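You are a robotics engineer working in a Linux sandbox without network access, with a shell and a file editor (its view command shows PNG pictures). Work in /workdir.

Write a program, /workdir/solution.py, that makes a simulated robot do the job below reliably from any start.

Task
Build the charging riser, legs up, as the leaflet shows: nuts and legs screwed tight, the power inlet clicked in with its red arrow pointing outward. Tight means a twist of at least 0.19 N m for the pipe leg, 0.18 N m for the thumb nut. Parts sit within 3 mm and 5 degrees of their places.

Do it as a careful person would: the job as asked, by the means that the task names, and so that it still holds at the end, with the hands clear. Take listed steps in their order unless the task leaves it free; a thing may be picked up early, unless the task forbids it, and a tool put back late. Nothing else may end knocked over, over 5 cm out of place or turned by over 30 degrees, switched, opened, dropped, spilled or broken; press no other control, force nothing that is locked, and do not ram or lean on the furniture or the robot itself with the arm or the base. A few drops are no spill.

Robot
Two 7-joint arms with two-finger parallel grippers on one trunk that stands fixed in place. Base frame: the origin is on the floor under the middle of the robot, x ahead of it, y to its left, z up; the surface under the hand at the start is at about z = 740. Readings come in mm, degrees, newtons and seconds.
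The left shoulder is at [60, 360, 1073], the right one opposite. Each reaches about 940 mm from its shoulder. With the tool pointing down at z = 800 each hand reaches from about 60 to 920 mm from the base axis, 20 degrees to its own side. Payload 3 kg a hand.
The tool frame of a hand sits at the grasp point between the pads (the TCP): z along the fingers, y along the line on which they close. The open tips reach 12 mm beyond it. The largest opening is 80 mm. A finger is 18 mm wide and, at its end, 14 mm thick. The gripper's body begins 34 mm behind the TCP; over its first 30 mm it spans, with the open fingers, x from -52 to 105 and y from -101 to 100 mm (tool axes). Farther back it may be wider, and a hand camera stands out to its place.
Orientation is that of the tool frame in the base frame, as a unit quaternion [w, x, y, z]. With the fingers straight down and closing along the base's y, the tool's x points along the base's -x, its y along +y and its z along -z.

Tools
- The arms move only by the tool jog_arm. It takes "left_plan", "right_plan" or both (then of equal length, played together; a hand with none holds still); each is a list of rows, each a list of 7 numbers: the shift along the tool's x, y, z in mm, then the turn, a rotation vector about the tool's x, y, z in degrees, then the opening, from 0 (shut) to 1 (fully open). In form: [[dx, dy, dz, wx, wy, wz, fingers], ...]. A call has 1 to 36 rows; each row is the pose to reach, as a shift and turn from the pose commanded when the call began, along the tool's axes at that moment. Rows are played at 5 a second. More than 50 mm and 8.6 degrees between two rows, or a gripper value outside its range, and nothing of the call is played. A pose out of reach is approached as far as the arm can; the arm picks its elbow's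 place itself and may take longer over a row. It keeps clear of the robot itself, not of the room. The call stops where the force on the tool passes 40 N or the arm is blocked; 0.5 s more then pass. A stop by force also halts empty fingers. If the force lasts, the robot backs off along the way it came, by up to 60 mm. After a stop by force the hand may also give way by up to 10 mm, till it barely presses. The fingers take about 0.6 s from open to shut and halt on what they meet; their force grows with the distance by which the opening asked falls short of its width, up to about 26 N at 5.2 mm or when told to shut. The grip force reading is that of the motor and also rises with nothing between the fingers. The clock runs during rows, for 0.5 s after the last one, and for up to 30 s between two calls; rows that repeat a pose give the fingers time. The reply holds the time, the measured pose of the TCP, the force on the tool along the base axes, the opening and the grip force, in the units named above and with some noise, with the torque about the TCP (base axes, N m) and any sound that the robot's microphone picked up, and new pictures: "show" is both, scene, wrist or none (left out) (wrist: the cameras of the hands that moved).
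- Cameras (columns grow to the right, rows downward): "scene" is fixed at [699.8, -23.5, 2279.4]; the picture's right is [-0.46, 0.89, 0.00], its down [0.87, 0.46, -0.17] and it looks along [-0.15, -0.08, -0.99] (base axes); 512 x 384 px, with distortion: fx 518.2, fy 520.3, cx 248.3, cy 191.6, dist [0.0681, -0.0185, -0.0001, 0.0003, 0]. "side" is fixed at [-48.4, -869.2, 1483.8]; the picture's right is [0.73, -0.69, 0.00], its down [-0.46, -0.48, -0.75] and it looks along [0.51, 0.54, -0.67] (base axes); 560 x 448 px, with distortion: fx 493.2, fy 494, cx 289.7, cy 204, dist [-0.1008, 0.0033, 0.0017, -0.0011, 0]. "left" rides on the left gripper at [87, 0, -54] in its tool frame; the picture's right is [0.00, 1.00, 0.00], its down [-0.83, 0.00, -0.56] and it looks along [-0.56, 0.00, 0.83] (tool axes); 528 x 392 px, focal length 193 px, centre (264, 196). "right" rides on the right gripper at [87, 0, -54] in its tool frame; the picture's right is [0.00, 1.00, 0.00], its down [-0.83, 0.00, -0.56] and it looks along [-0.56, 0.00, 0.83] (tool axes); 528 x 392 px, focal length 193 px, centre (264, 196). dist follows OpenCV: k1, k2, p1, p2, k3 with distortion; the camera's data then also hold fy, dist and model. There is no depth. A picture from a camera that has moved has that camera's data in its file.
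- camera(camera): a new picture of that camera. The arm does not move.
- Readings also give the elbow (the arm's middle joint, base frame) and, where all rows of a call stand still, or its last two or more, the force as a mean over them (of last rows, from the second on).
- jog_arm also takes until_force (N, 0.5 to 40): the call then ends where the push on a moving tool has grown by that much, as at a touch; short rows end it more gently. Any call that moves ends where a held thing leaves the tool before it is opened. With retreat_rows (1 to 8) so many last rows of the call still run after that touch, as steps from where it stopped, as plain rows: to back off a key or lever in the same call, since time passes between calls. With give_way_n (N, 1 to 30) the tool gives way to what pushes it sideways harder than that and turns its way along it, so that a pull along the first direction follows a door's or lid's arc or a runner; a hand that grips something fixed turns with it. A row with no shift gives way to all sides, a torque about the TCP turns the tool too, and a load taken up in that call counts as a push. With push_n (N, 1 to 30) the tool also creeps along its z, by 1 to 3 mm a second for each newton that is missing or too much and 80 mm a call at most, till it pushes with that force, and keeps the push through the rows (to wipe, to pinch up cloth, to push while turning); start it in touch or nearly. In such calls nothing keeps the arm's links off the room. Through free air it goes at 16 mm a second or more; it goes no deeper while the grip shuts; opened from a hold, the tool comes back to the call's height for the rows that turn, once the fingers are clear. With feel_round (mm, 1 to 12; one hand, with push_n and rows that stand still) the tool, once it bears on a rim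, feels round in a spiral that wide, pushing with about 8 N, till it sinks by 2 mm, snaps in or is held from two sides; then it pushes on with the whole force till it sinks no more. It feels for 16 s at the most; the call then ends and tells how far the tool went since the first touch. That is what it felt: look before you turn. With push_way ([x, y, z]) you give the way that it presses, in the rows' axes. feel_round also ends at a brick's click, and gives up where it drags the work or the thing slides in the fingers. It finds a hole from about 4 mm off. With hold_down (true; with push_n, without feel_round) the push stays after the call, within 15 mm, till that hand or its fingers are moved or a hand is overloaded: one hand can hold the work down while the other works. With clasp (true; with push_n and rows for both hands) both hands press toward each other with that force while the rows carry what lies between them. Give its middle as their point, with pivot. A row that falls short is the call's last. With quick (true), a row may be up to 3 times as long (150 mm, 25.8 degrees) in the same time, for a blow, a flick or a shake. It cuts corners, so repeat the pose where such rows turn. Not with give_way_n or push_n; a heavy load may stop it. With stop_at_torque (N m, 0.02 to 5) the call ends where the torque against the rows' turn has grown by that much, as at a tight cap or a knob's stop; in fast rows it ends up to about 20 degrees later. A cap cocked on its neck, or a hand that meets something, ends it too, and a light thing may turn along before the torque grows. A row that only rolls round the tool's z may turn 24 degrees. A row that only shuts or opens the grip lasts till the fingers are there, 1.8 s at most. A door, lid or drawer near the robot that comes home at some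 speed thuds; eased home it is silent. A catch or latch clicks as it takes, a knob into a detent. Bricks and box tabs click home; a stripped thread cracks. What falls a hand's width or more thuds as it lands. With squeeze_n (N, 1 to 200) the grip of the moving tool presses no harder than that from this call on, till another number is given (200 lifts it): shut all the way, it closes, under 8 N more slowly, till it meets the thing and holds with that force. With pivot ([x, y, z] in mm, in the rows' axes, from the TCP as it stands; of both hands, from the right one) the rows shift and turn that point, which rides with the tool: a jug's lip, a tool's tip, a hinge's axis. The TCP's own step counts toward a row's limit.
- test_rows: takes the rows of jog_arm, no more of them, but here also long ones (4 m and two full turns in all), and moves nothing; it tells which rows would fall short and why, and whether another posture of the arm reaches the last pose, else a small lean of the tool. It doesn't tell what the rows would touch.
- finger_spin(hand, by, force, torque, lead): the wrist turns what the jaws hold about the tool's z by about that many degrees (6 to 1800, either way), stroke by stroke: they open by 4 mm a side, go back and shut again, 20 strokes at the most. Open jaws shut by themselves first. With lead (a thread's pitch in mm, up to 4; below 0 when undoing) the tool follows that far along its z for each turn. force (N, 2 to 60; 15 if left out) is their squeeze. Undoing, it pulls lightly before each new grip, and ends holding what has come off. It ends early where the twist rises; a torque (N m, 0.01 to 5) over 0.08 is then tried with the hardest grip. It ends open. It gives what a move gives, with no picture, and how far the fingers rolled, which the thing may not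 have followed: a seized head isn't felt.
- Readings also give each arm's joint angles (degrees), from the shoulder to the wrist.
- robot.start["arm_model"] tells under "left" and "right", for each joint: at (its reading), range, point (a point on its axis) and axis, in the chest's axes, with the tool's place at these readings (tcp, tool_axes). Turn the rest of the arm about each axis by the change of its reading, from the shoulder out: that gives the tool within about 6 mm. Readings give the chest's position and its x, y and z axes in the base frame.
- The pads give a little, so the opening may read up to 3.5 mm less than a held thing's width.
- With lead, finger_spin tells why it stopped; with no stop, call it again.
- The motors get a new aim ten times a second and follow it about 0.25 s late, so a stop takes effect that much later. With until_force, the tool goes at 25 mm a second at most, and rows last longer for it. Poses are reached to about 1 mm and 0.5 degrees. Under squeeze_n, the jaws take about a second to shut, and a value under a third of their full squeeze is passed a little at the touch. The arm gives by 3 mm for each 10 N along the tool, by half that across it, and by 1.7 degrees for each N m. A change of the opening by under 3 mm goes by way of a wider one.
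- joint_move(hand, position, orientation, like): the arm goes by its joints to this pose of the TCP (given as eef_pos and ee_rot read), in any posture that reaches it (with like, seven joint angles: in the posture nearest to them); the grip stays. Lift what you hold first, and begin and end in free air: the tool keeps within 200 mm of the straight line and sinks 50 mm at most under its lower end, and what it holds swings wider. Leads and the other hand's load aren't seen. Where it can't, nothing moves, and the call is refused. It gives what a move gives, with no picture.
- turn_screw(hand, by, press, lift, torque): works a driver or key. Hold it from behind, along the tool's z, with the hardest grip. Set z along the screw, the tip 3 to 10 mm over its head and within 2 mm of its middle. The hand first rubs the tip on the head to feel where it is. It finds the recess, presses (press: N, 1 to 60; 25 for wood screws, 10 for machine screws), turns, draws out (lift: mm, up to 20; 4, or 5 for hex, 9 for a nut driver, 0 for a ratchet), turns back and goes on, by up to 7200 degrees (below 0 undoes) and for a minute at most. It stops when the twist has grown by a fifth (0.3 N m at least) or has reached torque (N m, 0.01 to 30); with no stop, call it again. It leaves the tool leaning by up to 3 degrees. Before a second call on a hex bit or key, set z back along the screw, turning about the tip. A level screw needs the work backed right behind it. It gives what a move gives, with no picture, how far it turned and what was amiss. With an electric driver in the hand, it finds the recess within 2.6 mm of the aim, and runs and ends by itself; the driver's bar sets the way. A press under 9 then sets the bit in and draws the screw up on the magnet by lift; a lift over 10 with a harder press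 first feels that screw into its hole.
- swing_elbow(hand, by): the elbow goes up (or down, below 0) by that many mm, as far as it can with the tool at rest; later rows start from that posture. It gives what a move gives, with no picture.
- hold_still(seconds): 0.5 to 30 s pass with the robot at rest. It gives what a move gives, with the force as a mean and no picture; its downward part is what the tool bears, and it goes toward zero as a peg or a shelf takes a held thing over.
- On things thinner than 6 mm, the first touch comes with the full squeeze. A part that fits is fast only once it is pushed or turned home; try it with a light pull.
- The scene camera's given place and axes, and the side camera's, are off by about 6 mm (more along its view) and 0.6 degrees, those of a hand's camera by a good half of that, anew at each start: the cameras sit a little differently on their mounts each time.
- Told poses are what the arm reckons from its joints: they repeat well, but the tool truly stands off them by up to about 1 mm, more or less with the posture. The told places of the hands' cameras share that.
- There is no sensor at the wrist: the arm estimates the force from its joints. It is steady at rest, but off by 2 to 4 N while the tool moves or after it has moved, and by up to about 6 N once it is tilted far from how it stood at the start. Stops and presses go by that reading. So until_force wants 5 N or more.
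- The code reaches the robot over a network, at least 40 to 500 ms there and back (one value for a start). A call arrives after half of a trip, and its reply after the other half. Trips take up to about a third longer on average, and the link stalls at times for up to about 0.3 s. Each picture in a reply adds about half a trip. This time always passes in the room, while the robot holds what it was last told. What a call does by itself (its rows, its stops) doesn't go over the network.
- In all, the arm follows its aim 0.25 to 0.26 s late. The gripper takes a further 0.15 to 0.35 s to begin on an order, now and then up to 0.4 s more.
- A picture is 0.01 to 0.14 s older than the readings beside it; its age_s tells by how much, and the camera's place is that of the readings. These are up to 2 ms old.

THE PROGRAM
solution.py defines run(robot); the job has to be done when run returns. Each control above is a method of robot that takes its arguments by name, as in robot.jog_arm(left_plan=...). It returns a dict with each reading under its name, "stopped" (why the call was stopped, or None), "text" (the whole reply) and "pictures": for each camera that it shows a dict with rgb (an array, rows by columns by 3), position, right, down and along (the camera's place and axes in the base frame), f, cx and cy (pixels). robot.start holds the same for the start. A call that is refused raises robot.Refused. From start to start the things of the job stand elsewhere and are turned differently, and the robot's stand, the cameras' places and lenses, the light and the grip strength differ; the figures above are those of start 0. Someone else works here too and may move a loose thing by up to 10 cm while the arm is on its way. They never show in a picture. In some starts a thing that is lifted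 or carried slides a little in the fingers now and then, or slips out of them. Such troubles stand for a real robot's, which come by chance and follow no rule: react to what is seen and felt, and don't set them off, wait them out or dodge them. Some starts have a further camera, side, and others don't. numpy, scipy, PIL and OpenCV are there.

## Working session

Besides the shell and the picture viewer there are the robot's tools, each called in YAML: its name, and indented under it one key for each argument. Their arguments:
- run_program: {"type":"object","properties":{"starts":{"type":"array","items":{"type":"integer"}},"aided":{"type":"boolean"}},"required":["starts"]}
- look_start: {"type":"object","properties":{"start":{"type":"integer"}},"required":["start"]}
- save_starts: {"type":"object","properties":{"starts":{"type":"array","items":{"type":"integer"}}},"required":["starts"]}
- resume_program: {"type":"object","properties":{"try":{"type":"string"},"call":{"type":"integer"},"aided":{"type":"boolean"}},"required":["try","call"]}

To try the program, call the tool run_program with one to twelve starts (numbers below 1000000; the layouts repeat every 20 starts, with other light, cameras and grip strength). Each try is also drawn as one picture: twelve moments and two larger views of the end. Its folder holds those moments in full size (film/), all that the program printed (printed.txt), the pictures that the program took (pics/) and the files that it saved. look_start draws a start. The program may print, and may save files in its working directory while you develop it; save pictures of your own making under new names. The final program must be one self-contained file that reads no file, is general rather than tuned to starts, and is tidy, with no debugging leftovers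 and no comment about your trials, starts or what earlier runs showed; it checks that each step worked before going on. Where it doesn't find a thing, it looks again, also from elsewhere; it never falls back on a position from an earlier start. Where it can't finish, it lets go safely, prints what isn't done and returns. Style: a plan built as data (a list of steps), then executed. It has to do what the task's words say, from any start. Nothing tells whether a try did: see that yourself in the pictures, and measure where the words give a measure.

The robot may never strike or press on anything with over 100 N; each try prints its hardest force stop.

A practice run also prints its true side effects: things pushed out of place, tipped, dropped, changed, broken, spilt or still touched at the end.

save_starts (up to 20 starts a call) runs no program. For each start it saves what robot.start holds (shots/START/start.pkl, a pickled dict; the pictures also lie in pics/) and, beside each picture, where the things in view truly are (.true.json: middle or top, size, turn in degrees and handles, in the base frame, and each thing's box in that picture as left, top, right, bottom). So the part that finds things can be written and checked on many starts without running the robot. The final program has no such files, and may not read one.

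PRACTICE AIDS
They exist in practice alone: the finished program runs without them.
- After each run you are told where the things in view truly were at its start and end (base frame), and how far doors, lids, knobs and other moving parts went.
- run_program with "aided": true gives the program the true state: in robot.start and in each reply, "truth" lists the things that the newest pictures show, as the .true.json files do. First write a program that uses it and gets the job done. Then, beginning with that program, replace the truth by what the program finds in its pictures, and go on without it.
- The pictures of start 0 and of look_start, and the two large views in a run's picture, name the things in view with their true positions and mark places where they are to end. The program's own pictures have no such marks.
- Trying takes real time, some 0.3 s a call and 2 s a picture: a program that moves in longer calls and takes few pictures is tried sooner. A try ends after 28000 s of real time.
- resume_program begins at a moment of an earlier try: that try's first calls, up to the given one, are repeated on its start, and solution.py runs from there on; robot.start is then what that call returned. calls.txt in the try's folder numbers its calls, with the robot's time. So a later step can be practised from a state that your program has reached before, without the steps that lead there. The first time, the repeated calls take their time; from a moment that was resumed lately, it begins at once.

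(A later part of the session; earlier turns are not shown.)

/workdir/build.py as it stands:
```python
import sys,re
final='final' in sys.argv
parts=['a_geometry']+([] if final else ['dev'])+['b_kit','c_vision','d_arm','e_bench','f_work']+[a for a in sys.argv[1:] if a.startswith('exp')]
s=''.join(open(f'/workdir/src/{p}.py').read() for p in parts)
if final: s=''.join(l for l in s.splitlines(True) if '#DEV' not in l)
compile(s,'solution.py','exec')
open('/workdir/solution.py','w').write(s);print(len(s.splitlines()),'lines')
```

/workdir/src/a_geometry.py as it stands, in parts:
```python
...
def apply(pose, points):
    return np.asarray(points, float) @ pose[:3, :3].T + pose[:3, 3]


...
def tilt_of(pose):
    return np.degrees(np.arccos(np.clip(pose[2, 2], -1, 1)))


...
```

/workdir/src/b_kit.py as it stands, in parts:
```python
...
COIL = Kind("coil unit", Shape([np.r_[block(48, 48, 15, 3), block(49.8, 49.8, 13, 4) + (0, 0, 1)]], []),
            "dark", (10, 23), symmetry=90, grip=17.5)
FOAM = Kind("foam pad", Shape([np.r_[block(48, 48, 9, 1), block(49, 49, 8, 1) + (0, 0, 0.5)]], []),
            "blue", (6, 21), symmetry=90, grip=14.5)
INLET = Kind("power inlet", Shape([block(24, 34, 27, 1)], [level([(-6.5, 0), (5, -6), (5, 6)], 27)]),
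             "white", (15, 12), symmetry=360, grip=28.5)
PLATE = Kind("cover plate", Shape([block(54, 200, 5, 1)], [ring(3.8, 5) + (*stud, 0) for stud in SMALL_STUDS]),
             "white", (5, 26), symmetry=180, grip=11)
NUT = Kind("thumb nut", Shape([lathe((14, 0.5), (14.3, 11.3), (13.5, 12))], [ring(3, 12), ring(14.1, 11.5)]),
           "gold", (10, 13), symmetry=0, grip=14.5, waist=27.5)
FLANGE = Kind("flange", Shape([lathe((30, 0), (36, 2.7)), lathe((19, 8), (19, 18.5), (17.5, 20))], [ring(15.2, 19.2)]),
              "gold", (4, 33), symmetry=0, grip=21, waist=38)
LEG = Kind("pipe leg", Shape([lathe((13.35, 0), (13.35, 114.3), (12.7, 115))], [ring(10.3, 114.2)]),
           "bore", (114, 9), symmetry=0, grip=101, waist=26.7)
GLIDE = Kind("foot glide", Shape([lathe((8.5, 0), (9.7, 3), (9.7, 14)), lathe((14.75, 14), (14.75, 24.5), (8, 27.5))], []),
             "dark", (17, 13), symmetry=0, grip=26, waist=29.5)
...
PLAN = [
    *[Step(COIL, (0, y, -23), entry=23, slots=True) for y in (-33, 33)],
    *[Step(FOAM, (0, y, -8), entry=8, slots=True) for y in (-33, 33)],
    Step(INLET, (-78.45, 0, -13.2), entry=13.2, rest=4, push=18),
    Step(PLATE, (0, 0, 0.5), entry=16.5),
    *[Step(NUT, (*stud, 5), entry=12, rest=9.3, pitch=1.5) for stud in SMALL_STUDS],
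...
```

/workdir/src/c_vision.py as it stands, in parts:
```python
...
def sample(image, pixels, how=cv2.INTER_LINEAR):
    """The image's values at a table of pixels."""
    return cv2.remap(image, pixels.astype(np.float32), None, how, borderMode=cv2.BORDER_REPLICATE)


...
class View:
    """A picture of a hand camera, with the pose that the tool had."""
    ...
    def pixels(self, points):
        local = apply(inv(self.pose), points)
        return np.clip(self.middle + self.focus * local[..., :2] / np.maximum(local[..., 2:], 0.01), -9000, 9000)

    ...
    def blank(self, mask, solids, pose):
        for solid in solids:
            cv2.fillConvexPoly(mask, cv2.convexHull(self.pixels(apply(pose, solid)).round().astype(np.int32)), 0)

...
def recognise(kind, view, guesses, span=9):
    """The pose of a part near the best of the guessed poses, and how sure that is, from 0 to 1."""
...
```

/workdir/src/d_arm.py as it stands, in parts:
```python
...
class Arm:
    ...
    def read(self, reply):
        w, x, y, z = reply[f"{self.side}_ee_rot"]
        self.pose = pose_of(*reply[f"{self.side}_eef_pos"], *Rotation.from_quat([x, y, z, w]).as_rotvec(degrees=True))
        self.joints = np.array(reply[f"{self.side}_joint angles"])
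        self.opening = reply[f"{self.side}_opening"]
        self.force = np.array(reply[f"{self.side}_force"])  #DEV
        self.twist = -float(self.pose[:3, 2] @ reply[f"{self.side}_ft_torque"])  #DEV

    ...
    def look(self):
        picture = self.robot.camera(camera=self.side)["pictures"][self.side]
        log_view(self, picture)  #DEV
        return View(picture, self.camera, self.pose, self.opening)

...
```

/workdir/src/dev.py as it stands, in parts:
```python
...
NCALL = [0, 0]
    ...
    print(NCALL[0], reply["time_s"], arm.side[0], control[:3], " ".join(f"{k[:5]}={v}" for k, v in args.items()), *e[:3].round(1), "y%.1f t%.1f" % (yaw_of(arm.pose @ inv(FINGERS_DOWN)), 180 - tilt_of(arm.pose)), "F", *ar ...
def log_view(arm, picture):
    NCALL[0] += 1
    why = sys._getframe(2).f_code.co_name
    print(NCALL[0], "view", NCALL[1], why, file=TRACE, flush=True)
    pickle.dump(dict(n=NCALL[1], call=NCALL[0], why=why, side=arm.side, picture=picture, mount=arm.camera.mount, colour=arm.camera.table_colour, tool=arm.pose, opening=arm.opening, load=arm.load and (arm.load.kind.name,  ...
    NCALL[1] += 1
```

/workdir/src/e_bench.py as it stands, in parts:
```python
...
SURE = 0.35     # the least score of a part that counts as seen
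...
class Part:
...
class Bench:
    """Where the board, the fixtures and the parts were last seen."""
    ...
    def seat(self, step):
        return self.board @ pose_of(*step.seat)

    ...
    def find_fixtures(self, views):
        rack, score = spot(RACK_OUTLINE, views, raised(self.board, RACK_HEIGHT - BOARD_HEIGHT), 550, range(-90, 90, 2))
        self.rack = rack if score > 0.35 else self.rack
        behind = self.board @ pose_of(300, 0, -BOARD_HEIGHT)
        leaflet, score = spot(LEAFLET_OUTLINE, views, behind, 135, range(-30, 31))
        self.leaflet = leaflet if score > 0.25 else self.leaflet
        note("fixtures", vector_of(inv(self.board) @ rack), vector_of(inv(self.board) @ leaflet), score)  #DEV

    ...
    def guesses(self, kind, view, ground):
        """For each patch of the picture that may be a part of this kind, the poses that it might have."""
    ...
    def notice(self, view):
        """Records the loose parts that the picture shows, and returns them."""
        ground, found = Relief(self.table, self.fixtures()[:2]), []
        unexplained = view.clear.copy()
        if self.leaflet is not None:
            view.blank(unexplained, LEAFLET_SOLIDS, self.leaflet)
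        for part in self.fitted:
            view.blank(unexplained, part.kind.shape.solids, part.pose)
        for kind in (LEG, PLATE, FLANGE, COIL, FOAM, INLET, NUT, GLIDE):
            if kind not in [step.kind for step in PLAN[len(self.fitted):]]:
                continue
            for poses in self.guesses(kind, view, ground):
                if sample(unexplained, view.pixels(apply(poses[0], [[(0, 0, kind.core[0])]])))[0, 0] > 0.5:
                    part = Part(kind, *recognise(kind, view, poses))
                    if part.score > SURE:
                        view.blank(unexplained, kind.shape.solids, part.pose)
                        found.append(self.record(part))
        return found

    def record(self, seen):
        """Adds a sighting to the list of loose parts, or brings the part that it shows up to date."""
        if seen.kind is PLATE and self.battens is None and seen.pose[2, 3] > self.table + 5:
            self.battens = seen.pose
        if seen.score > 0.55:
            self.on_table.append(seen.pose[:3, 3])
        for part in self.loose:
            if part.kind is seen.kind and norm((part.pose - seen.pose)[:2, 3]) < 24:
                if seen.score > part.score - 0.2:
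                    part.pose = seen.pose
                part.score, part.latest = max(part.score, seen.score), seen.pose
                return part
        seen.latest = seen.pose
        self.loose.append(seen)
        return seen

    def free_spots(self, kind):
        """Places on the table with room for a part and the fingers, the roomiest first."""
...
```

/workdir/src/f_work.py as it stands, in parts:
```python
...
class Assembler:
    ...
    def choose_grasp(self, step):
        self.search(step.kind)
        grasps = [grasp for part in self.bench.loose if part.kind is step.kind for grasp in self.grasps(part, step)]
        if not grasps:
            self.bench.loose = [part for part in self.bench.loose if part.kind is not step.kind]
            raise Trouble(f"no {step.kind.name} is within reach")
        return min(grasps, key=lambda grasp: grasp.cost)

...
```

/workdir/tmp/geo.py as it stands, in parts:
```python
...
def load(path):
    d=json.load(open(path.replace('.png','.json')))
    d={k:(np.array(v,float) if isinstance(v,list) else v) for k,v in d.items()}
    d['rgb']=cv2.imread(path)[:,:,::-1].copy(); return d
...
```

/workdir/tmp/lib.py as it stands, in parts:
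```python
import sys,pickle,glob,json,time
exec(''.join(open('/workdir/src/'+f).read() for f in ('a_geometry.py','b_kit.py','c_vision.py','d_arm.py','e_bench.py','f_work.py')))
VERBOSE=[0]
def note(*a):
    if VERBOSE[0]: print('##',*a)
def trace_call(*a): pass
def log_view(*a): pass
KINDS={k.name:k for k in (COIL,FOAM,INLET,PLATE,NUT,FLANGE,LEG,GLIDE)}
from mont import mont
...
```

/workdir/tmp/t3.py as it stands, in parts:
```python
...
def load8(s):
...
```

```bash
cd /workdir/tmp && ls ../src && python - <<'E'
s=open('lib.py').read()
s=s.replace("('a_geometry.py','b_kit.py','c_vision.py')))","('a_geometry.py','b_kit.py','c_vision.py','d_arm.py','e_bench.py','f_work.py')))\nVERBOSE=[0]\ndef note(*a):\n    if VERBOSE[0]: print('##',*a)\ndef trace_call(*a): pass\ndef log_view(*a): pass\nKINDS={k.name:k for k in (COIL,FOAM,INLET,PLATE,NUT,FLANGE,LEG,GLIDE)}")
open('lib.py','w').write(s)
E
cat > t9.py <<'E'
from t3 import *
from truth import things
from collections import Counter
for s in S:
    o=load8(s);V=o['left'][1]+o['right'][1];t=time.time()
    b=Bench(o['right'][0]);b.find_fixtures(V)
    for v in V: b.notice(v)
    print(s,'%.1fs'%(time.time()-t),{k:[round(float(p.score),2) for p in b.loose if p.kind.name==k] for k in KINDS})
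    class R: start=pickle.load(open(f'../shots/{s-20}/start.pkl','rb'))
    A=Assembler(R);A.bench=b;out=[];t=time.time()
    for st in PLAN:
        if not any(p.kind is st.kind for p in b.loose): out.append('NONE');continue
        g=A.choose_grasp(st);A.arm=g.arm;b.loose.remove(g.part);b.fitted.append(Part(st.kind,b.seat(st)))
        out.append('%s%s%s:%d'%(g.arm.side[0],'' if g.direct else '*','L%d'%(180.5-tilt_of(g.tool)) if tilt_of(g.tool)<175 else '',g.cost))
    print('    ',*out,'%.1fs'%(time.time()-t),len(b.free_spots(NUT)))
E
python t9.py
```

```text
a_geometry.py
b_kit.py
c_vision.py
d_arm.py
dev.py
e_bench.py
exp2.py
exp3.py
exp4.py
explib.py
f_work.py
22 10.7s {'coil unit': [0.91, 0.92], 'foam pad': [0.93, 0.92], 'power inlet': [0.74], 'cover plate': [0.84], 'thumb nut': [0.79, 0.79], 'flange': [0.83, 0.75, 0.87, 0.9], 'pipe leg': [0.43, 0.42, 0.74, 0.7, 0.79, 0.81], 'foot glide': [0.9, 0.9, 0.91, 0.88]}
     l:8 r:9 r:5 r:5 r:17 r:5 l:8 l:21 l:4 l:4 l:4 r:9 l:9 l:6 l:7 l:7 l:5 l:5 l:5 l*L24:62 45.2s 637
24 10.1s {'coil unit': [0.87, 0.81], 'foam pad': [0.93, 0.89], 'power inlet': [0.82], 'cover plate': [0.81], 'thumb nut': [0.83, 0.94], 'flange': [0.76, 0.85, 0.7, 0.69], 'pipe leg': [0.55, 0.8, 0.85, 0.87, 0.83], 'foot glide': [0.94, 0.88, 0.86, 0.88]}
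     r:8 r:15 r:5 r:6 r:6 r:5 r:5 l:13 l:4 l:4 l:4 l:4 l:6 l:6 l:4 l:7 l:5 l:15 l:14 l*L12:49 33.5s 519
27 9.9s {'coil unit': [0.81, 0.84], 'foam pad': [0.9, 0.9], 'power inlet': [0.83], 'cover plate': [0.8], 'thumb nut': [0.79, 0.83], 'flange': [0.85, 0.82, 0.71, 0.77], 'pipe leg': [0.52, 0.76, 0.87, 0.75, 0.85], 'foot glide': [0.9, 0.85, 0.89, 0.91, 0.4]}
     r:9 r:15 r:6 r:6 r:6 r:5 r:5 l:8 r:7 r:4 r:4 l:8 r:9 r:8 l:7 l:4 r:9 r:7 l:8 l:21 35.1s 620
30 10.1s {'coil unit': [0.76, 0.76], 'foam pad': [0.9, 0.92], 'power inlet': [0.78], 'cover plate': [0.78], 'thumb nut': [0.83, 0.76], 'flange': [0.72, 0.65, 0.78, 0.61], 'pipe leg': [0.5, 0.76, 0.77, 0.84, 0.76], 'foot glide': [0.83, 0.87, 0.88, 0.84]}
     r:8 r:6 r:4 r:5 r:5 r:5 l:9 l:6 l:4 l:4 l:4 l:4 l:6 l:6 l:4 l:7 l:7 l:6 l:6 l*L36:73 35.9s 528
34 9.7s {'coil unit': [0.87, 0.88], 'foam pad': [0.9, 0.92], 'power inlet': [0.8], 'cover plate': [0.84], 'thumb nut': [0.8, 0.92], 'flange': [0.8, 0.67, 0.72, 0.74], 'pipe leg': [0.55, 0.54, 0.82, 0.79, 0.92, 0.76], 'foot glide': [0.88, 0.89, 0.89, 0.88]}
     r:8 r:16 r:5 r:6 r:5 r:5 l:9 l:137 l:4 l:4 l:4 l:6 l:6 l:6 l:7 l:5 l:5 l:5 l:4 l*L24:59 42.1s 656
35 10.5s {'coil unit': [0.88, 0.78], 'foam pad': [0.91, 0.59], 'power inlet': [0.73], 'cover plate': [0.65], 'thumb nut': [0.71, 0.94], 'flange': [0.88, 0.67, 0.74, 0.63], 'pipe leg': [0.56, 0.43, 0.75, 0.82, 0.85, 0.87], 'foot glide': [0.92, 0.88, 0.91, 0.91]}
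     r:8 r:16 r:5 r:9 r:6 r:5 r:7 l:9 l:4 l:4 l:4 l:4 l:6 l:6 l:7 l:7 l:5 l:5 l:6 l:137 37.4s 591
37 10.5s {'coil unit': [0.81, 0.72], 'foam pad': [0.91, 0.89], 'power inlet': [0.76], 'cover plate': [0.79], 'thumb nut': [0.84, 0.82], 'flange': [0.77, 0.71, 0.84, 0.7], 'pipe leg': [0.58, 0.45, 0.78, 0.79, 0.88, 0.77], 'foot glide': [0.88, 0.9, 0.91, 0.88]}
     r:8 r:6 r:6 r:10 r:6 r:5 l*L24:73 l*L36:203 l:4 l:4 l:4 l:4 l:6 l:6 l:7 l:9 l:7 l:9 l*L12:46 l*L36:76 45.1s 730
39 9.2s {'coil unit': [0.89, 0.89], 'foam pad': [0.93, 0.94], 'power inlet': [0.72], 'cover plate': [0.83], 'thumb nut': [0.75, 0.75], 'flange': [0.7, 0.75, 0.76, 0.74], 'pipe leg': [0.51, 0.79, 0.75, 0.73, 0.68], 'foot glide': [0.87, 0.86, 0.89, 0.88]}
     r:8 r:6 r:5 r:6 r:5 r:5 r:5 l:8 r:7 r:4 r:4 r:4 r:6 l*:39 l:4 l:7 r:8 r:7 l*L12:49 l*L12:47 33.5s 569
```

```bash
cd /workdir && python - <<'E'
s=open('src/e_bench.py').read()
a=s.index('            for poses in self.guesses(kind');b=s.index('        return found')
s=s[:a]+'''            sightings = [Part(kind, *recognise(kind, view, poses))
                         for poses in self.guesses(kind, view, ground) if is_new(kind, poses[0])]
            for part in sorted(sightings, key=lambda part: -part.score):
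                if part.score > SURE and is_new(kind, part.pose):
                    view.blank(unexplained, kind.shape.solids, part.pose)
                    found.append(self.record(part))
'''+s[b:]
s=s.replace('''        for kind in (LEG, PLATE,''','''
        def is_new(kind, pose):
            return sample(unexplained, view.pixels(apply(pose, [[(0, 0, kind.core[0])]])))[0, 0] > 0.5

        for kind in (LEG, PLATE,''')
s=s.replace('part.score, part.latest = max(part.score, seen.score), seen.pose','part.score = max(part.score, seen.score)').replace('        seen.latest = seen.pose\n','')
open('src/e_bench.py','w').write(s)
E
cd tmp && sed -i 's/^for s in S:/for s in map(int,sys.argv[1:]):/; s/    for st in PLAN:/    print([(vector_of(inv(b.board)@p.pose)[:2].round(),p.pose[:2,3].round()) for p in b.loose if p.kind is NUT])\n    for st in PLAN:/' t9.py && (OMP_NUM_THREADS=1 python t9.py 34 35 > a.txt & OMP_NUM_THREADS=1 python t9.py 37 22 >b.txt; wait; cat a.txt b.txt)
```

```text
34 9.9s {'coil unit': [0.87, 0.88], 'foam pad': [0.9, 0.92], 'power inlet': [0.8], 'cover plate': [0.84], 'thumb nut': [0.8, 0.93], 'flange': [0.8, 0.74, 0.67, 0.72], 'pipe leg': [0.92, 0.79, 0.82, 0.76], 'foot glide': [0.88, 0.89, 0.89, 0.88]}
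[(array([-68., 467.]), array([557., 440.])), (array([ 62., 522.]), array([691., 481.]))]
     r:8 r:16 r:5 r:6 r:5 r:5 l:9 l:15 l:4 l:4 l:4 l:6 l:6 l:6 l:4 l:4 l:5 l:5 l:4 l*L24:59 29.8s 661
35 10.1s {'coil unit': [0.88, 0.78], 'foam pad': [0.91, 0.59], 'power inlet': [0.73], 'cover plate': [0.65], 'thumb nut': [0.94, 0.71], 'flange': [0.88, 0.67, 0.74, 0.63], 'pipe leg': [0.87, 0.75, 0.82, 0.85], 'foot glide': [0.92, 0.88, 0.91, 0.91]}
[(array([ 55., 269.]), array([609., 230.])), (array([-121.,  274.]), array([435., 253.]))]
     r:8 r:16 r:5 r:9 r:6 r:5 r:7 l:9 l:4 l:4 l:4 l:4 l:6 l:6 l:4 l:4 l:5 l:5 l:5 l:5 22.9s 591
37 10.3s {'coil unit': [0.81, 0.72], 'foam pad': [0.91, 0.89], 'power inlet': [0.76], 'cover plate': [0.79], 'thumb nut': [0.84, 0.82], 'flange': [0.84, 0.77, 0.71, 0.7], 'pipe leg': [0.88, 0.78, 0.79, 0.77], 'foot glide': [0.88, 0.9, 0.91, 0.88]}
[(array([260., 229.]), array([908., 220.])), (array([-35., 483.]), array([639., 503.]))]
     r:8 r:6 r:6 r:10 r:6 r:5 l:11 l*L36:203 l:4 l:4 l:4 l:4 l:6 l:6 l:4 l:4 l:6 l:7 l*L12:46 l*L36:76 33.3s 737
22 10.0s {'coil unit': [0.91, 0.92], 'foam pad': [0.94, 0.92], 'power inlet': [0.74], 'cover plate': [0.84], 'thumb nut': [0.79, 0.79], 'flange': [0.87, 0.75, 0.83, 0.9], 'pipe leg': [0.81, 0.7, 0.74, 0.79], 'foot glide': [0.9, 0.9, 0.91, 0.88]}
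[(array([179., 270.]), array([734., 268.])), (array([-92., 472.]), array([486., 498.]))]
     l:8 r:9 r:5 r:5 r:17 r:5 l:8 l:8 l:4 l:4 l:4 r:9 l:9 l:6 l:4 l:4 l:5 l:5 l:5 l:5 28.1s 645
```

```bash
cd /workdir && python - <<'E'
s=open('src/d_arm.py').read()
s=s.replace('''        picture = self.robot.camera(camera=self.side)["pictures"][self.side]
        log_view(self, picture)  #DEV
        return View(picture, self.camera''','''        reply = self.robot.camera(camera=self.side)
        log_view(self, reply)  #DEV
        return View(reply["pictures"][self.side], self.camera''')
open('src/d_arm.py','w').write(s)
s=open('src/dev.py').read()
s=s.replace('''def log_view(arm, picture):
    NCALL[0] += 1
''','''def log_view(arm, reply):
    NCALL[0] += 1
    picture, truth = reply["pictures"][arm.side], reply.get("truth")
''').replace("picture=picture, mount","picture=picture, truth=truth, mount")
open('src/dev.py','w').write(s)
E
python build.py
```

```text
1193 lines
```

run_program:
  starts: [20,21,22,23,24,27,35,39]
  aided: true

```text
start 20: the program ran to its end; ended at 288 s after 170 calls; force stops 0; side effects: riser cover is still touched; picture: runs/009_start20/film.png
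truly, at the start (base frame, mm): leg flange middle [374.0, 35.0, 750.0], turned -93.0 degrees; foot glide middle [388.0, 147.0, 754.0], turned 138.0 degrees; leg flange middle [372.0, -72.0, 750.0], turned -102.0 degrees; foot glide middle [360.0, 218.0, 754.0], turned -178.0 degrees; leg flange middle [365.0, -170.0, 750.0], turned -96.0 degrees; foot glide middle [569.0, 132.0, 754.0], turned 32.0 degrees; leg flange middle [426.0, -558.0, 750.0], turned 90.0 degrees; foot glide middle [611.0, 388.0, 754.0], turned 45.0 degrees; charging coil unit middle [332.0, -377.0, 747.0], turned 48.0 degrees; foam pad middle [735.0, -553.0, 744.0], turned -144.0 degrees; charging coil unit middle [351.0, -655.0, 747.0], turned -153.0 degrees; foam pad middle [518.0, -631.0, 744.0], turned 137.0 degrees; cover plate middle [510.0, -435.0, 754.0], turned -6.0 degrees; pipe leg middle [429.0, 278.0, 817.0], turned -96.0 degrees; pipe leg middle [506.0, 270.0, 817.0], turned -96.0 degrees; pipe leg middle [584.0, 262.0, 817.0], turned -96.0 degrees
truly, at the end (base frame, mm): leg flange middle [374.0, 35.0, 750.0], turned -93.0 degrees; foot glide middle [388.0, 147.0, 754.0], turned 138.0 degrees; leg flange middle [372.0, -72.0, 750.0], turned -102.0 degrees; foot glide middle [360.0, 218.0, 754.0], turned -178.0 degrees; leg flange middle [365.0, -170.0, 750.0], turned -96.0 degrees; foot glide middle [569.0, 132.0, 754.0], turned 32.0 degrees; leg flange middle [426.0, -558.0, 750.0], turned 90.0 degrees; foot glide middle [611.0, 388.0, 754.0], turned 45.0 degrees; charging coil unit middle [527.0, -98.0, 754.0], turned 85.0 degrees; foam pad middle [528.0, -98.0, 766.0], turned -96.0 degrees; charging coil unit middle [521.0, -164.0, 754.0], turned -96.0 degrees; foam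 pad middle [520.0, -163.0, 766.0], turned 175.0 degrees; cover plate middle [524.0, -131.0, 886.0], turned 84.0 degrees; pipe leg middle [429.0, 278.0, 817.0], turned -96.0 degrees; pipe leg middle [506.0, 270.0, 817.0], turned -96.0 degrees; pipe leg middle [584.0, 262.0, 817.0], turned -96.0 degrees
foam pad: the foam pad is no longer where it was; trying again
cover plate: the cover plate does not go into its seat; trying again
Stopped: there is no room to set the cover plate down. Not fitted: cover plate, thumb nut, thumb nut, flange, flange, flange, flange, pipe leg, pipe leg, pipe leg, pipe leg, foot glide, foot glide, foot glide, foot glide.
The hands could not be withdrawn: there is no room to set the cover plate down.

start 21: the program ran to its end; ended at 216 s after 137 calls; force stops 0; side effects: none; picture: runs/009_start21/film.png
truly, at the start (base frame, mm): leg flange middle [391.0, 197.0, 750.0], turned 179.0 degrees; foot glide middle [718.0, 248.0, 754.0], turned -63.0 degrees; leg flange middle [369.0, -12.0, 750.0], turned -100.0 degrees; foot glide middle [502.0, 410.0, 754.0], turned 71.0 degrees; leg flange middle [341.0, -121.0, 750.0], turned 20.0 degrees; foot glide middle [365.0, 311.0, 754.0], turned 150.0 degrees; leg flange middle [342.0, -223.0, 750.0], turned -92.0 degrees; foot glide middle [433.0, 421.0, 754.0], turned -69.0 degrees; charging coil unit middle [424.0, -576.0, 747.0], turned -38.0 degrees; foam pad middle [714.0, -513.0, 744.0], turned 127.0 degrees; charging coil unit middle [339.0, -363.0, 747.0], turned 32.0 degrees; foam pad middle [534.0, -468.0, 744.0], turned -32.0 degrees; cover plate middle [510.0, -385.0, 754.0], turned -6.0 degrees; pipe leg middle [429.0, 328.0, 817.0], turned -96.0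 degrees; pipe leg middle [506.0, 319.0, 817.0], turned -96.0 degrees; pipe leg middle [584.0, 311.0, 817.0], turned -96.0 degrees
truly, at the end (base frame, mm): leg flange middle [391.0, 197.0, 750.0], turned 179.0 degrees; foot glide middle [718.0, 248.0, 754.0], turned -63.0 degrees; leg flange middle [369.0, -12.0, 750.0], turned -100.0 degrees; foot glide middle [502.0, 410.0, 754.0], turned 71.0 degrees; leg flange middle [341.0, -121.0, 750.0], turned 20.0 degrees; foot glide middle [365.0, 311.0, 754.0], turned 150.0 degrees; leg flange middle [342.0, -223.0, 750.0], turned -92.0 degrees; foot glide middle [433.0, 421.0, 754.0], turned -69.0 degrees; charging coil unit middle [524.0, -114.0, 754.0], turned -6.0 degrees; foam pad middle [714.0, -513.0, 744.0], turned 127.0 degrees; charging coil unit middle [339.0, -363.0, 747.0], turned 32.0 degrees; foam pad middle [534.0, -468.0, 744.0], turned -32.0 degrees; cover plate middle [510.0, -385.0, 754.0], turned -6.0 degrees; pipe leg middle [429.0, 328.0, 817.0], turned -96.0 degrees; pipe leg middle [506.0, 319.0, 817.0], turned -96.0 degrees; pipe leg middle [584.0, 311.0, 817.0], turned -96.0 degrees
coil unit: the left arm refused a move: it found no way there; nothing moved; trying again
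coil unit: the left arm refused a move: it found no way there; nothing moved; trying again
coil unit: the left arm refused a move: it found no way there; nothing moved; trying again
coil unit: the left arm refused a move: it found no way there; nothing moved; trying again
coil unit: the left arm refused a move: it found no way there; nothing moved; trying again
coil unit: the left arm refused a move: it found no way there; nothing moved; trying again
coil unit: the left arm refused a move: it found no way there; nothing moved; trying again
coil unit: the left arm refused a move: it found no way there; nothing moved; trying again
coil unit: the left arm refused a move: it found no way there; nothing moved; trying again
coil unit: the left arm refused a move: it found no way there; nothing moved; trying again
Stopped: the coil unit could not be fitted. Not fitted: coil unit, foam pad, foam pad, power inlet, cover plate, thumb nut, thumb nut, flange, flange, flange, flange, pipe leg, pipe leg, pipe leg, pipe leg, foot glide, foot glide, foot glide, foot glide.
The hands could not be withdrawn: the left arm fell short: out of reach.

start 22: the program ran to its end; ended at 305 s after 165 calls; force stops 0; side effects: riser cover is still touched; picture: runs/009_start22/film.png
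truly, at the start (base frame, mm): leg flange middle [388.0, 227.0, 750.0], turned -100.0 degrees; foot glide middle [407.0, 305.0, 754.0], turned -30.0 degrees; leg flange middle [362.0, 108.0, 750.0], turned -95.0 degrees; foot glide middle [609.0, 498.0, 754.0], turned -24.0 degrees; leg flange middle [346.0, -60.0, 750.0], turned -105.0 degrees; foot glide middle [817.0, 395.0, 754.0], turned 36.0 degrees; leg flange middle [394.0, -391.0, 750.0], turned 173.0 degrees; foot glide middle [566.0, 283.0, 754.0], turned -151.0 degrees; charging coil unit middle [515.0, -525.0, 747.0], turned 0.0 degrees; foam pad middle [699.0, -362.0, 744.0], turned 74.0 degrees; charging coil unit middle [343.0, -255.0, 747.0], turned 1.0 degrees; foam pad middle [573.0, -404.0, 744.0], turned -135.0 degrees; cover plate middle [510.0, -285.0, 754.0], turned -6.0 degrees; pipe leg middle [429.0, 428.0, 817.0], turned -96.0 degrees; pipe leg middle [506.0, 419.0, 817.0], turned -96.0 degrees; pipe leg middle [584.0, 411.0, 817.0], turned -96.0 degrees
truly, at the end (base frame, mm): leg flange middle [388.0, 227.0, 750.0], turned -100.0 degrees; foot glide middle [407.0, 305.0, 754.0], turned -30.0 degrees; leg flange middle [362.0, 108.0, 750.0], turned -95.0 degrees; foot glide middle [609.0, 498.0, 754.0], turned -24.0 degrees; leg flange middle [346.0, -60.0, 750.0], turned -105.0 degrees; foot glide middle [817.0, 395.0, 754.0], turned 36.0 degrees; leg flange middle [394.0, -391.0, 750.0], turned 173.0 degrees; foot glide middle [566.0, 283.0, 754.0], turned -151.0 degrees; charging coil unit middle [521.0, -18.0, 754.0], turned 174.0 degrees; foam pad middle [527.0, 50.0, 766.0], turned 84.0 degrees; charging coil unit middle [526.0, 49.0, 754.0], turned 84.0 degrees; foam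 pad middle [519.0, -16.0, 766.0], turned -95.0 degrees; cover plate middle [523.0, 17.0, 886.0], turned 84.0 degrees; pipe leg middle [429.0, 428.0, 817.0], turned -96.0 degrees; pipe leg middle [506.0, 419.0, 817.0], turned -96.0 degrees; pipe leg middle [584.0, 411.0, 817.0], turned -96.0 degrees
cover plate: the cover plate does not go into its seat; trying again
Stopped: there is no room to set the cover plate down. Not fitted: cover plate, thumb nut, thumb nut, flange, flange, flange, flange, pipe leg, pipe leg, pipe leg, pipe leg, foot glide, foot glide, foot glide, foot glide.
The hands could not be withdrawn: there is no room to set the cover plate down.

start 23: the program ran to its end; ended at 348 s after 242 calls; force stops 0; side effects: none; picture: runs/009_start23/film.png
truly, at the start (base frame, mm): leg flange middle [381.0, 84.0, 750.0], turned -89.0 degrees; foot glide middle [657.0, 376.0, 754.0], turned -132.0 degrees; leg flange middle [376.0, -11.0, 750.0], turned -96.0 degrees; foot glide middle [780.0, 232.0, 754.0], turned -124.0 degrees; leg flange middle [333.0, -136.0, 750.0], turned -120.0 degrees; foot glide middle [435.0, 201.0, 754.0], turned -138.0 degrees; leg flange middle [348.0, -253.0, 750.0], turned -1.0 degrees; foot glide middle [410.0, 407.0, 754.0], turned 106.0 degrees; charging coil unit middle [410.0, -533.0, 747.0], turned -86.0 degrees; foam pad middle [708.0, -385.0, 744.0], turned -177.0 degrees; charging coil unit middle [314.0, -408.0, 747.0], turned 80.0 degrees; foam pad middle [556.0, -495.0, 744.0], turned 89.0 degrees; cover plate middle [510.0, -385.0, 754.0], turned -6.0 degrees; pipe leg middle [428.0, 328.0, 817.0], turned -96.0 degrees; pipe leg middle [506.0, 320.0, 817.0], turned -96.0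 degrees; pipe leg middle [584.0, 312.0, 817.0], turned -96.0 degrees
truly, at the end (base frame, mm): leg flange middle [381.0, 84.0, 750.0], turned -89.0 degrees; foot glide middle [657.0, 376.0, 754.0], turned -132.0 degrees; leg flange middle [376.0, -11.0, 750.0], turned -96.0 degrees; foot glide middle [780.0, 232.0, 754.0], turned -124.0 degrees; leg flange middle [333.0, -136.0, 750.0], turned -120.0 degrees; foot glide middle [435.0, 201.0, 754.0], turned -138.0 degrees; leg flange middle [348.0, -253.0, 750.0], turned -1.0 degrees; foot glide middle [410.0, 407.0, 754.0], turned 106.0 degrees; charging coil unit middle [523.0, -114.0, 754.0], turned -6.0 degrees; foam pad middle [699.0, -379.0, 744.0], turned 180.0 degrees; charging coil unit middle [529.0, -48.0, 754.0], turned 174.0 degrees; foam pad middle [523.0, -113.0, 766.0], turned 84.0 degrees; cover plate middle [510.0, -385.0, 754.0], turned -6.0 degrees; pipe leg middle [428.0, 328.0, 817.0], turned -96.0 degrees; pipe leg middle [506.0, 320.0, 817.0], turned -96.0 degrees; pipe leg middle [584.0, 312.0, 817.0], turned -96.0 degrees
Stopped: the foam pad could not be fitted. Not fitted: foam pad, power inlet, cover plate, thumb nut, thumb nut, flange, flange, flange, flange, pipe leg, pipe leg, pipe leg, pipe leg, foot glide, foot glide, foot glide, foot glide.

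start 24: the program ran to its end; ended at 288 s after 169 calls; force stops 1, the hardest at 40 N; side effects: riser cover is still touched; picture: runs/009_start24/film.png
truly, at the start (base frame, mm): leg flange middle [423.0, 135.0, 750.0], turned -96.0 degrees; foot glide middle [401.0, 208.0, 754.0], turned -77.0 degrees; leg flange middle [420.0, 40.0, 750.0], turned -88.0 degrees; foot glide middle [864.0, 289.0, 754.0], turned -58.0 degrees; leg flange middle [396.0, -81.0, 750.0], turned -163.0 degrees; foot glide middle [591.0, 262.0, 754.0], turned -16.0 degrees; leg flange middle [387.0, -228.0, 750.0], turned -39.0 degrees; foot glide middle [504.0, 430.0, 754.0], turned 110.0 degrees; charging coil unit middle [384.0, -355.0, 747.0], turned -149.0 degrees; foam pad middle [451.0, -443.0, 744.0], turned -14.0 degrees; charging coil unit middle [550.0, -444.0, 747.0], turned 87.0 degrees; foam pad middle [732.0, -391.0, 744.0], turned -131.0 degrees; cover plate middle [560.0, -335.0, 754.0], turned -6.0 degrees; pipe leg middle [479.0, 378.0, 817.0], turned -96.0 degrees; pipe leg middle [556.0, 369.0, 817.0], turned -96.0 degrees; pipe leg middle [634.0, 361.0, 817.0], turned -96.0 degrees
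truly, at the end (base frame, mm): leg flange middle [423.0, 135.0, 750.0], turned -96.0 degrees; foot glide middle [401.0, 208.0, 754.0], turned -77.0 degrees; leg flange middle [420.0, 40.0, 750.0], turned -88.0 degrees; foot glide middle [864.0, 289.0, 754.0], turned -58.0 degrees; leg flange middle [396.0, -81.0, 750.0], turned -163.0 degrees; foot glide middle [591.0, 262.0, 754.0], turned -16.0 degrees; leg flange middle [387.0, -228.0, 750.0], turned -39.0 degrees; foot glide middle [504.0, 430.0, 754.0], turned 110.0 degrees; charging coil unit middle [579.0, -2.0, 754.0], turned -96.0 degrees; foam pad middle [578.0, 0.0, 766.0], turned -6.0 degrees; foam pad middle [571.0, -66.0, 766.0], turned -96.0 degrees; cover plate middle [574.0, -34.0, 861.0], turned 84.0 degrees; pipe leg middle [479.0, 378.0, 817.0], turned -96.0 degrees; pipe leg middle [556.0, 369.0, 817.0], turned -96.0 degrees; pipe leg middle [634.0, 361.0, 817.0], turned -96.0 degrees; pipe leg middle [711.0, 353.0, 817.0], turned -96.0 degrees
power inlet: the power inlet is no longer where it was; trying again
cover plate: the right arm fell short: stopped in row 3 (right hand): the force on the tool passed its limit at 40 N (the readings are from after the stop); the commanded pose is now the measured one; trying again
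Stopped: there is no room to set the cover plate down. Not fitted: cover plate, thumb nut, thumb nut, flange, flange, flange, flange, pipe leg, pipe leg, pipe leg, pipe leg, foot glide, foot glide, foot glide, foot glide.
The hands could not be withdrawn: there is no room to set the cover plate down.

start 27: the program ran to its end; ended at 228 s after 149 calls; force stops 1, the hardest at 40 N; side effects: riser cover is still touched; picture: runs/009_start27/film.png
truly, at the start (base frame, mm): leg flange middle [378.0, 161.0, 750.0], turned 0.0 degrees; foot glide middle [646.0, 121.0, 754.0], turned 157.0 degrees; leg flange middle [363.0, -28.0, 750.0], turned -102.0 degrees; foot glide middle [534.0, 364.0, 754.0], turned 139.0 degrees; leg flange middle [332.0, -161.0, 750.0], turned 25.0 degrees; foot glide middle [579.0, 203.0, 759.0], turned -98.0 degrees; leg flange middle [317.0, -296.0, 750.0], turned -164.0 degrees; foot glide middle [831.0, 207.0, 754.0], turned -157.0 degrees; charging coil unit middle [354.0, -412.0, 747.0], turned -117.0 degrees; foam pad middle [726.0, -486.0, 744.0], turned 18.0 degrees; charging coil unit middle [359.0, -646.0, 747.0], turned -110.0 degrees; foam pad middle [491.0, -601.0, 744.0], turned 152.0 degrees; cover plate middle [510.0, -435.0, 754.0], turned -6.0 degrees; pipe leg middle [429.0, 278.0, 817.0], turned -96.0 degrees; pipe leg middle [506.0, 270.0, 817.0], turned -96.0 degrees; pipe leg middle [584.0, 262.0, 817.0], turned -96.0 degrees
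truly, at the end (base frame, mm): leg flange middle [378.0, 161.0, 750.0], turned 0.0 degrees; foot glide middle [646.0, 121.0, 754.0], turned 157.0 degrees; leg flange middle [363.0, -28.0, 750.0], turned -102.0 degrees; foot glide middle [534.0, 364.0, 754.0], turned 139.0 degrees; leg flange middle [332.0, -161.0, 750.0], turned 25.0 degrees; foot glide middle [579.0, 203.0, 759.0], turned -98.0 degrees; leg flange middle [317.0, -296.0, 750.0], turned -164.0 degrees; foot glide middle [831.0, 207.0, 754.0], turned -157.0 degrees; charging coil unit middle [529.0, -99.0, 754.0], turned -6.0 degrees; foam pad middle [522.0, -165.0, 766.0], turned 84.0 degrees; charging coil unit middle [523.0, -166.0, 754.0], turned -6.0 degrees; foam pad middle [529.0, -99.0, 766.0], turned -96.0 degrees; cover plate middle [526.0, -132.0, 861.0], turned 84.0 degrees; pipe leg middle [429.0, 278.0, 817.0], turned -96.0 degrees; pipe leg middle [506.0, 270.0, 817.0], turned -96.0 degrees; pipe leg middle [584.0, 262.0, 817.0], turned -96.0 degrees
cover plate: the right arm fell short: stopped in row 5 (right hand): the force on the tool passed its limit at 40 N (the readings are from after the stop); the commanded pose is now the measured one; trying again
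Stopped: there is no room to set the cover plate down. Not fitted: cover plate, thumb nut, thumb nut, flange, flange, flange, flange, pipe leg, pipe leg, pipe leg, pipe leg, foot glide, foot glide, foot glide, foot glide.
The hands could not be withdrawn: there is no room to set the cover plate down.

start 35: the program ran to its end; ended at 194 s after 112 calls; force stops 0; side effects: none; picture: runs/009_start35/film.png
truly, at the start (base frame, mm): leg flange middle [370.0, 160.0, 750.0], turned -101.0 degrees; foot glide middle [643.0, 416.0, 754.0], turned -139.0 degrees; leg flange middle [376.0, 39.0, 750.0], turned -96.0 degrees; foot glide middle [765.0, 205.0, 754.0], turned -33.0 degrees; leg flange middle [325.0, -76.0, 750.0], turned -2.0 degrees; foot glide middle [744.0, 407.0, 754.0], turned -6.0 degrees; leg flange middle [315.0, -260.0, 750.0], turned -81.0 degrees; foot glide middle [380.0, 243.0, 754.0], turned -178.0 degrees; charging coil unit middle [459.0, -482.0, 747.0], turned -28.0 degrees; foam pad middle [630.0, -327.0, 744.0], turned 25.0 degrees; charging coil unit middle [323.0, -446.0, 747.0], turned -31.0 degrees; foam pad middle [563.0, -480.0, 744.0], turned -133.0 degrees; cover plate middle [510.0, -335.0, 754.0], turned -6.0 degrees; pipe leg middle [428.0, 378.0, 817.0], turned -96.0 degrees; pipe leg middle [506.0, 370.0, 817.0], turned -96.0 degrees; pipe leg middle [584.0, 362.0, 817.0], turned -96.0 degrees
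truly, at the end (base frame, mm): leg flange middle [370.0, 160.0, 750.0], turned -101.0 degrees; foot glide middle [643.0, 416.0, 754.0], turned -139.0 degrees; leg flange middle [376.0, 39.0, 750.0], turned -96.0 degrees; foot glide middle [765.0, 205.0, 754.0], turned -33.0 degrees; leg flange middle [325.0, -76.0, 750.0], turned -2.0 degrees; foot glide middle [744.0, 407.0, 754.0], turned -6.0 degrees; leg flange middle [315.0, -260.0, 750.0], turned -81.0 degrees; foot glide middle [380.0, 243.0, 754.0], turned -178.0 degrees; charging coil unit middle [522.0, -66.0, 754.0], turned -6.0 degrees; foam pad middle [630.0, -327.0, 744.0], turned 25.0 degrees; charging coil unit middle [323.0, -446.0, 747.0], turned -31.0 degrees; foam pad middle [563.0, -480.0, 744.0], turned -133.0 degrees; cover plate middle [510.0, -335.0, 754.0], turned -6.0 degrees; pipe leg middle [428.0, 378.0, 817.0], turned -96.0 degrees; pipe leg middle [506.0, 370.0, 817.0], turned -96.0 degrees; pipe leg middle [584.0, 362.0, 817.0], turned -96.0 degrees
coil unit: the right arm fell short: out of reach; trying again
coil unit: the right arm fell short: out of reach; trying again
coil unit: the right arm fell short: out of reach; trying again
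coil unit: the right arm fell short: out of reach; trying again
coil unit: the right arm fell short: out of reach; trying again
coil unit: the right arm fell short: out of reach; trying again
coil unit: the right arm fell short: out of reach; trying again
coil unit: the right arm fell short: out of reach; trying again
coil unit: the right arm fell short: out of reach; trying again
coil unit: the right arm fell short: out of reach; trying again
Stopped: the coil unit could not be fitted. Not fitted: coil unit, foam pad, foam pad, power inlet, cover plate, thumb nut, thumb nut, flange, flange, flange, flange, pipe leg, pipe leg, pipe leg, pipe leg, foot glide, foot glide, foot glide, foot glide.

start 39: the program ran to its end; ended at 222 s after 153 calls; force stops 0; side effects: riser cover is still touched; picture: runs/009_start39/film.png
truly, at the start (base frame, mm): leg flange middle [486.0, 37.0, 750.0], turned -101.0 degrees; foot glide middle [856.0, 199.0, 754.0], turned -155.0 degrees; leg flange middle [468.0, -66.0, 750.0], turned -102.0 degrees; foot glide middle [538.0, 139.0, 754.0], turned 99.0 degrees; leg flange middle [447.0, -211.0, 750.0], turned -103.0 degrees; foot glide middle [624.0, 137.0, 754.0], turned 120.0 degrees; leg flange middle [428.0, -382.0, 750.0], turned 49.0 degrees; foot glide middle [853.0, 311.0, 754.0], turned -140.0 degrees; charging coil unit middle [803.0, -393.0, 747.0], turned -97.0 degrees; foam pad middle [404.0, -573.0, 744.0], turned 110.0 degrees; charging coil unit middle [532.0, -554.0, 747.0], turned -2.0 degrees; foam pad middle [651.0, -622.0, 744.0], turned 30.0 degrees; cover plate middle [610.0, -435.0, 754.0], turned -6.0 degrees; pipe leg middle [529.0, 278.0, 817.0], turned -96.0 degrees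; pipe leg middle [606.0, 270.0, 817.0], turned -96.0 degrees; pipe leg middle [684.0, 262.0, 817.0], turned -96.0 degrees
truly, at the end (base frame, mm): leg flange middle [486.0, 37.0, 750.0], turned -101.0 degrees; foot glide middle [856.0, 199.0, 754.0], turned -155.0 degrees; leg flange middle [468.0, -66.0, 750.0], turned -102.0 degrees; foot glide middle [538.0, 139.0, 754.0], turned 99.0 degrees; leg flange middle [447.0, -211.0, 750.0], turned -103.0 degrees; foot glide middle [624.0, 137.0, 754.0], turned 120.0 degrees; leg flange middle [428.0, -382.0, 750.0], turned 49.0 degrees; foot glide middle [853.0, 311.0, 754.0], turned -140.0 degrees; charging coil unit middle [623.0, -164.0, 754.0], turned -96.0 degrees; foam pad middle [630.0, -99.0, 766.0], turned 174.0 degrees; foam pad middle [623.0, -164.0, 766.0], turned 84.0 degrees; cover plate middle [626.0, -131.0, 886.0], turned 84.0 degrees; pipe leg middle [529.0, 278.0, 817.0], turned -96.0 degrees; pipe leg middle [606.0, 270.0, 817.0], turned -96.0 degrees; pipe leg middle [684.0, 262.0, 817.0], turned -96.0 degrees; pipe leg middle [761.0, 253.0, 817.0], turned -96.0 degrees
cover plate: the cover plate does not go into its seat; trying again
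Stopped: there is no room to set the cover plate down. Not fitted: cover plate, thumb nut, thumb nut, flange, flange, flange, flange, pipe leg, pipe leg, pipe leg, pipe leg, foot glide, foot glide, foot glide, foot glide.
The hands could not be withdrawn: there is no room to set the cover plate down.
```

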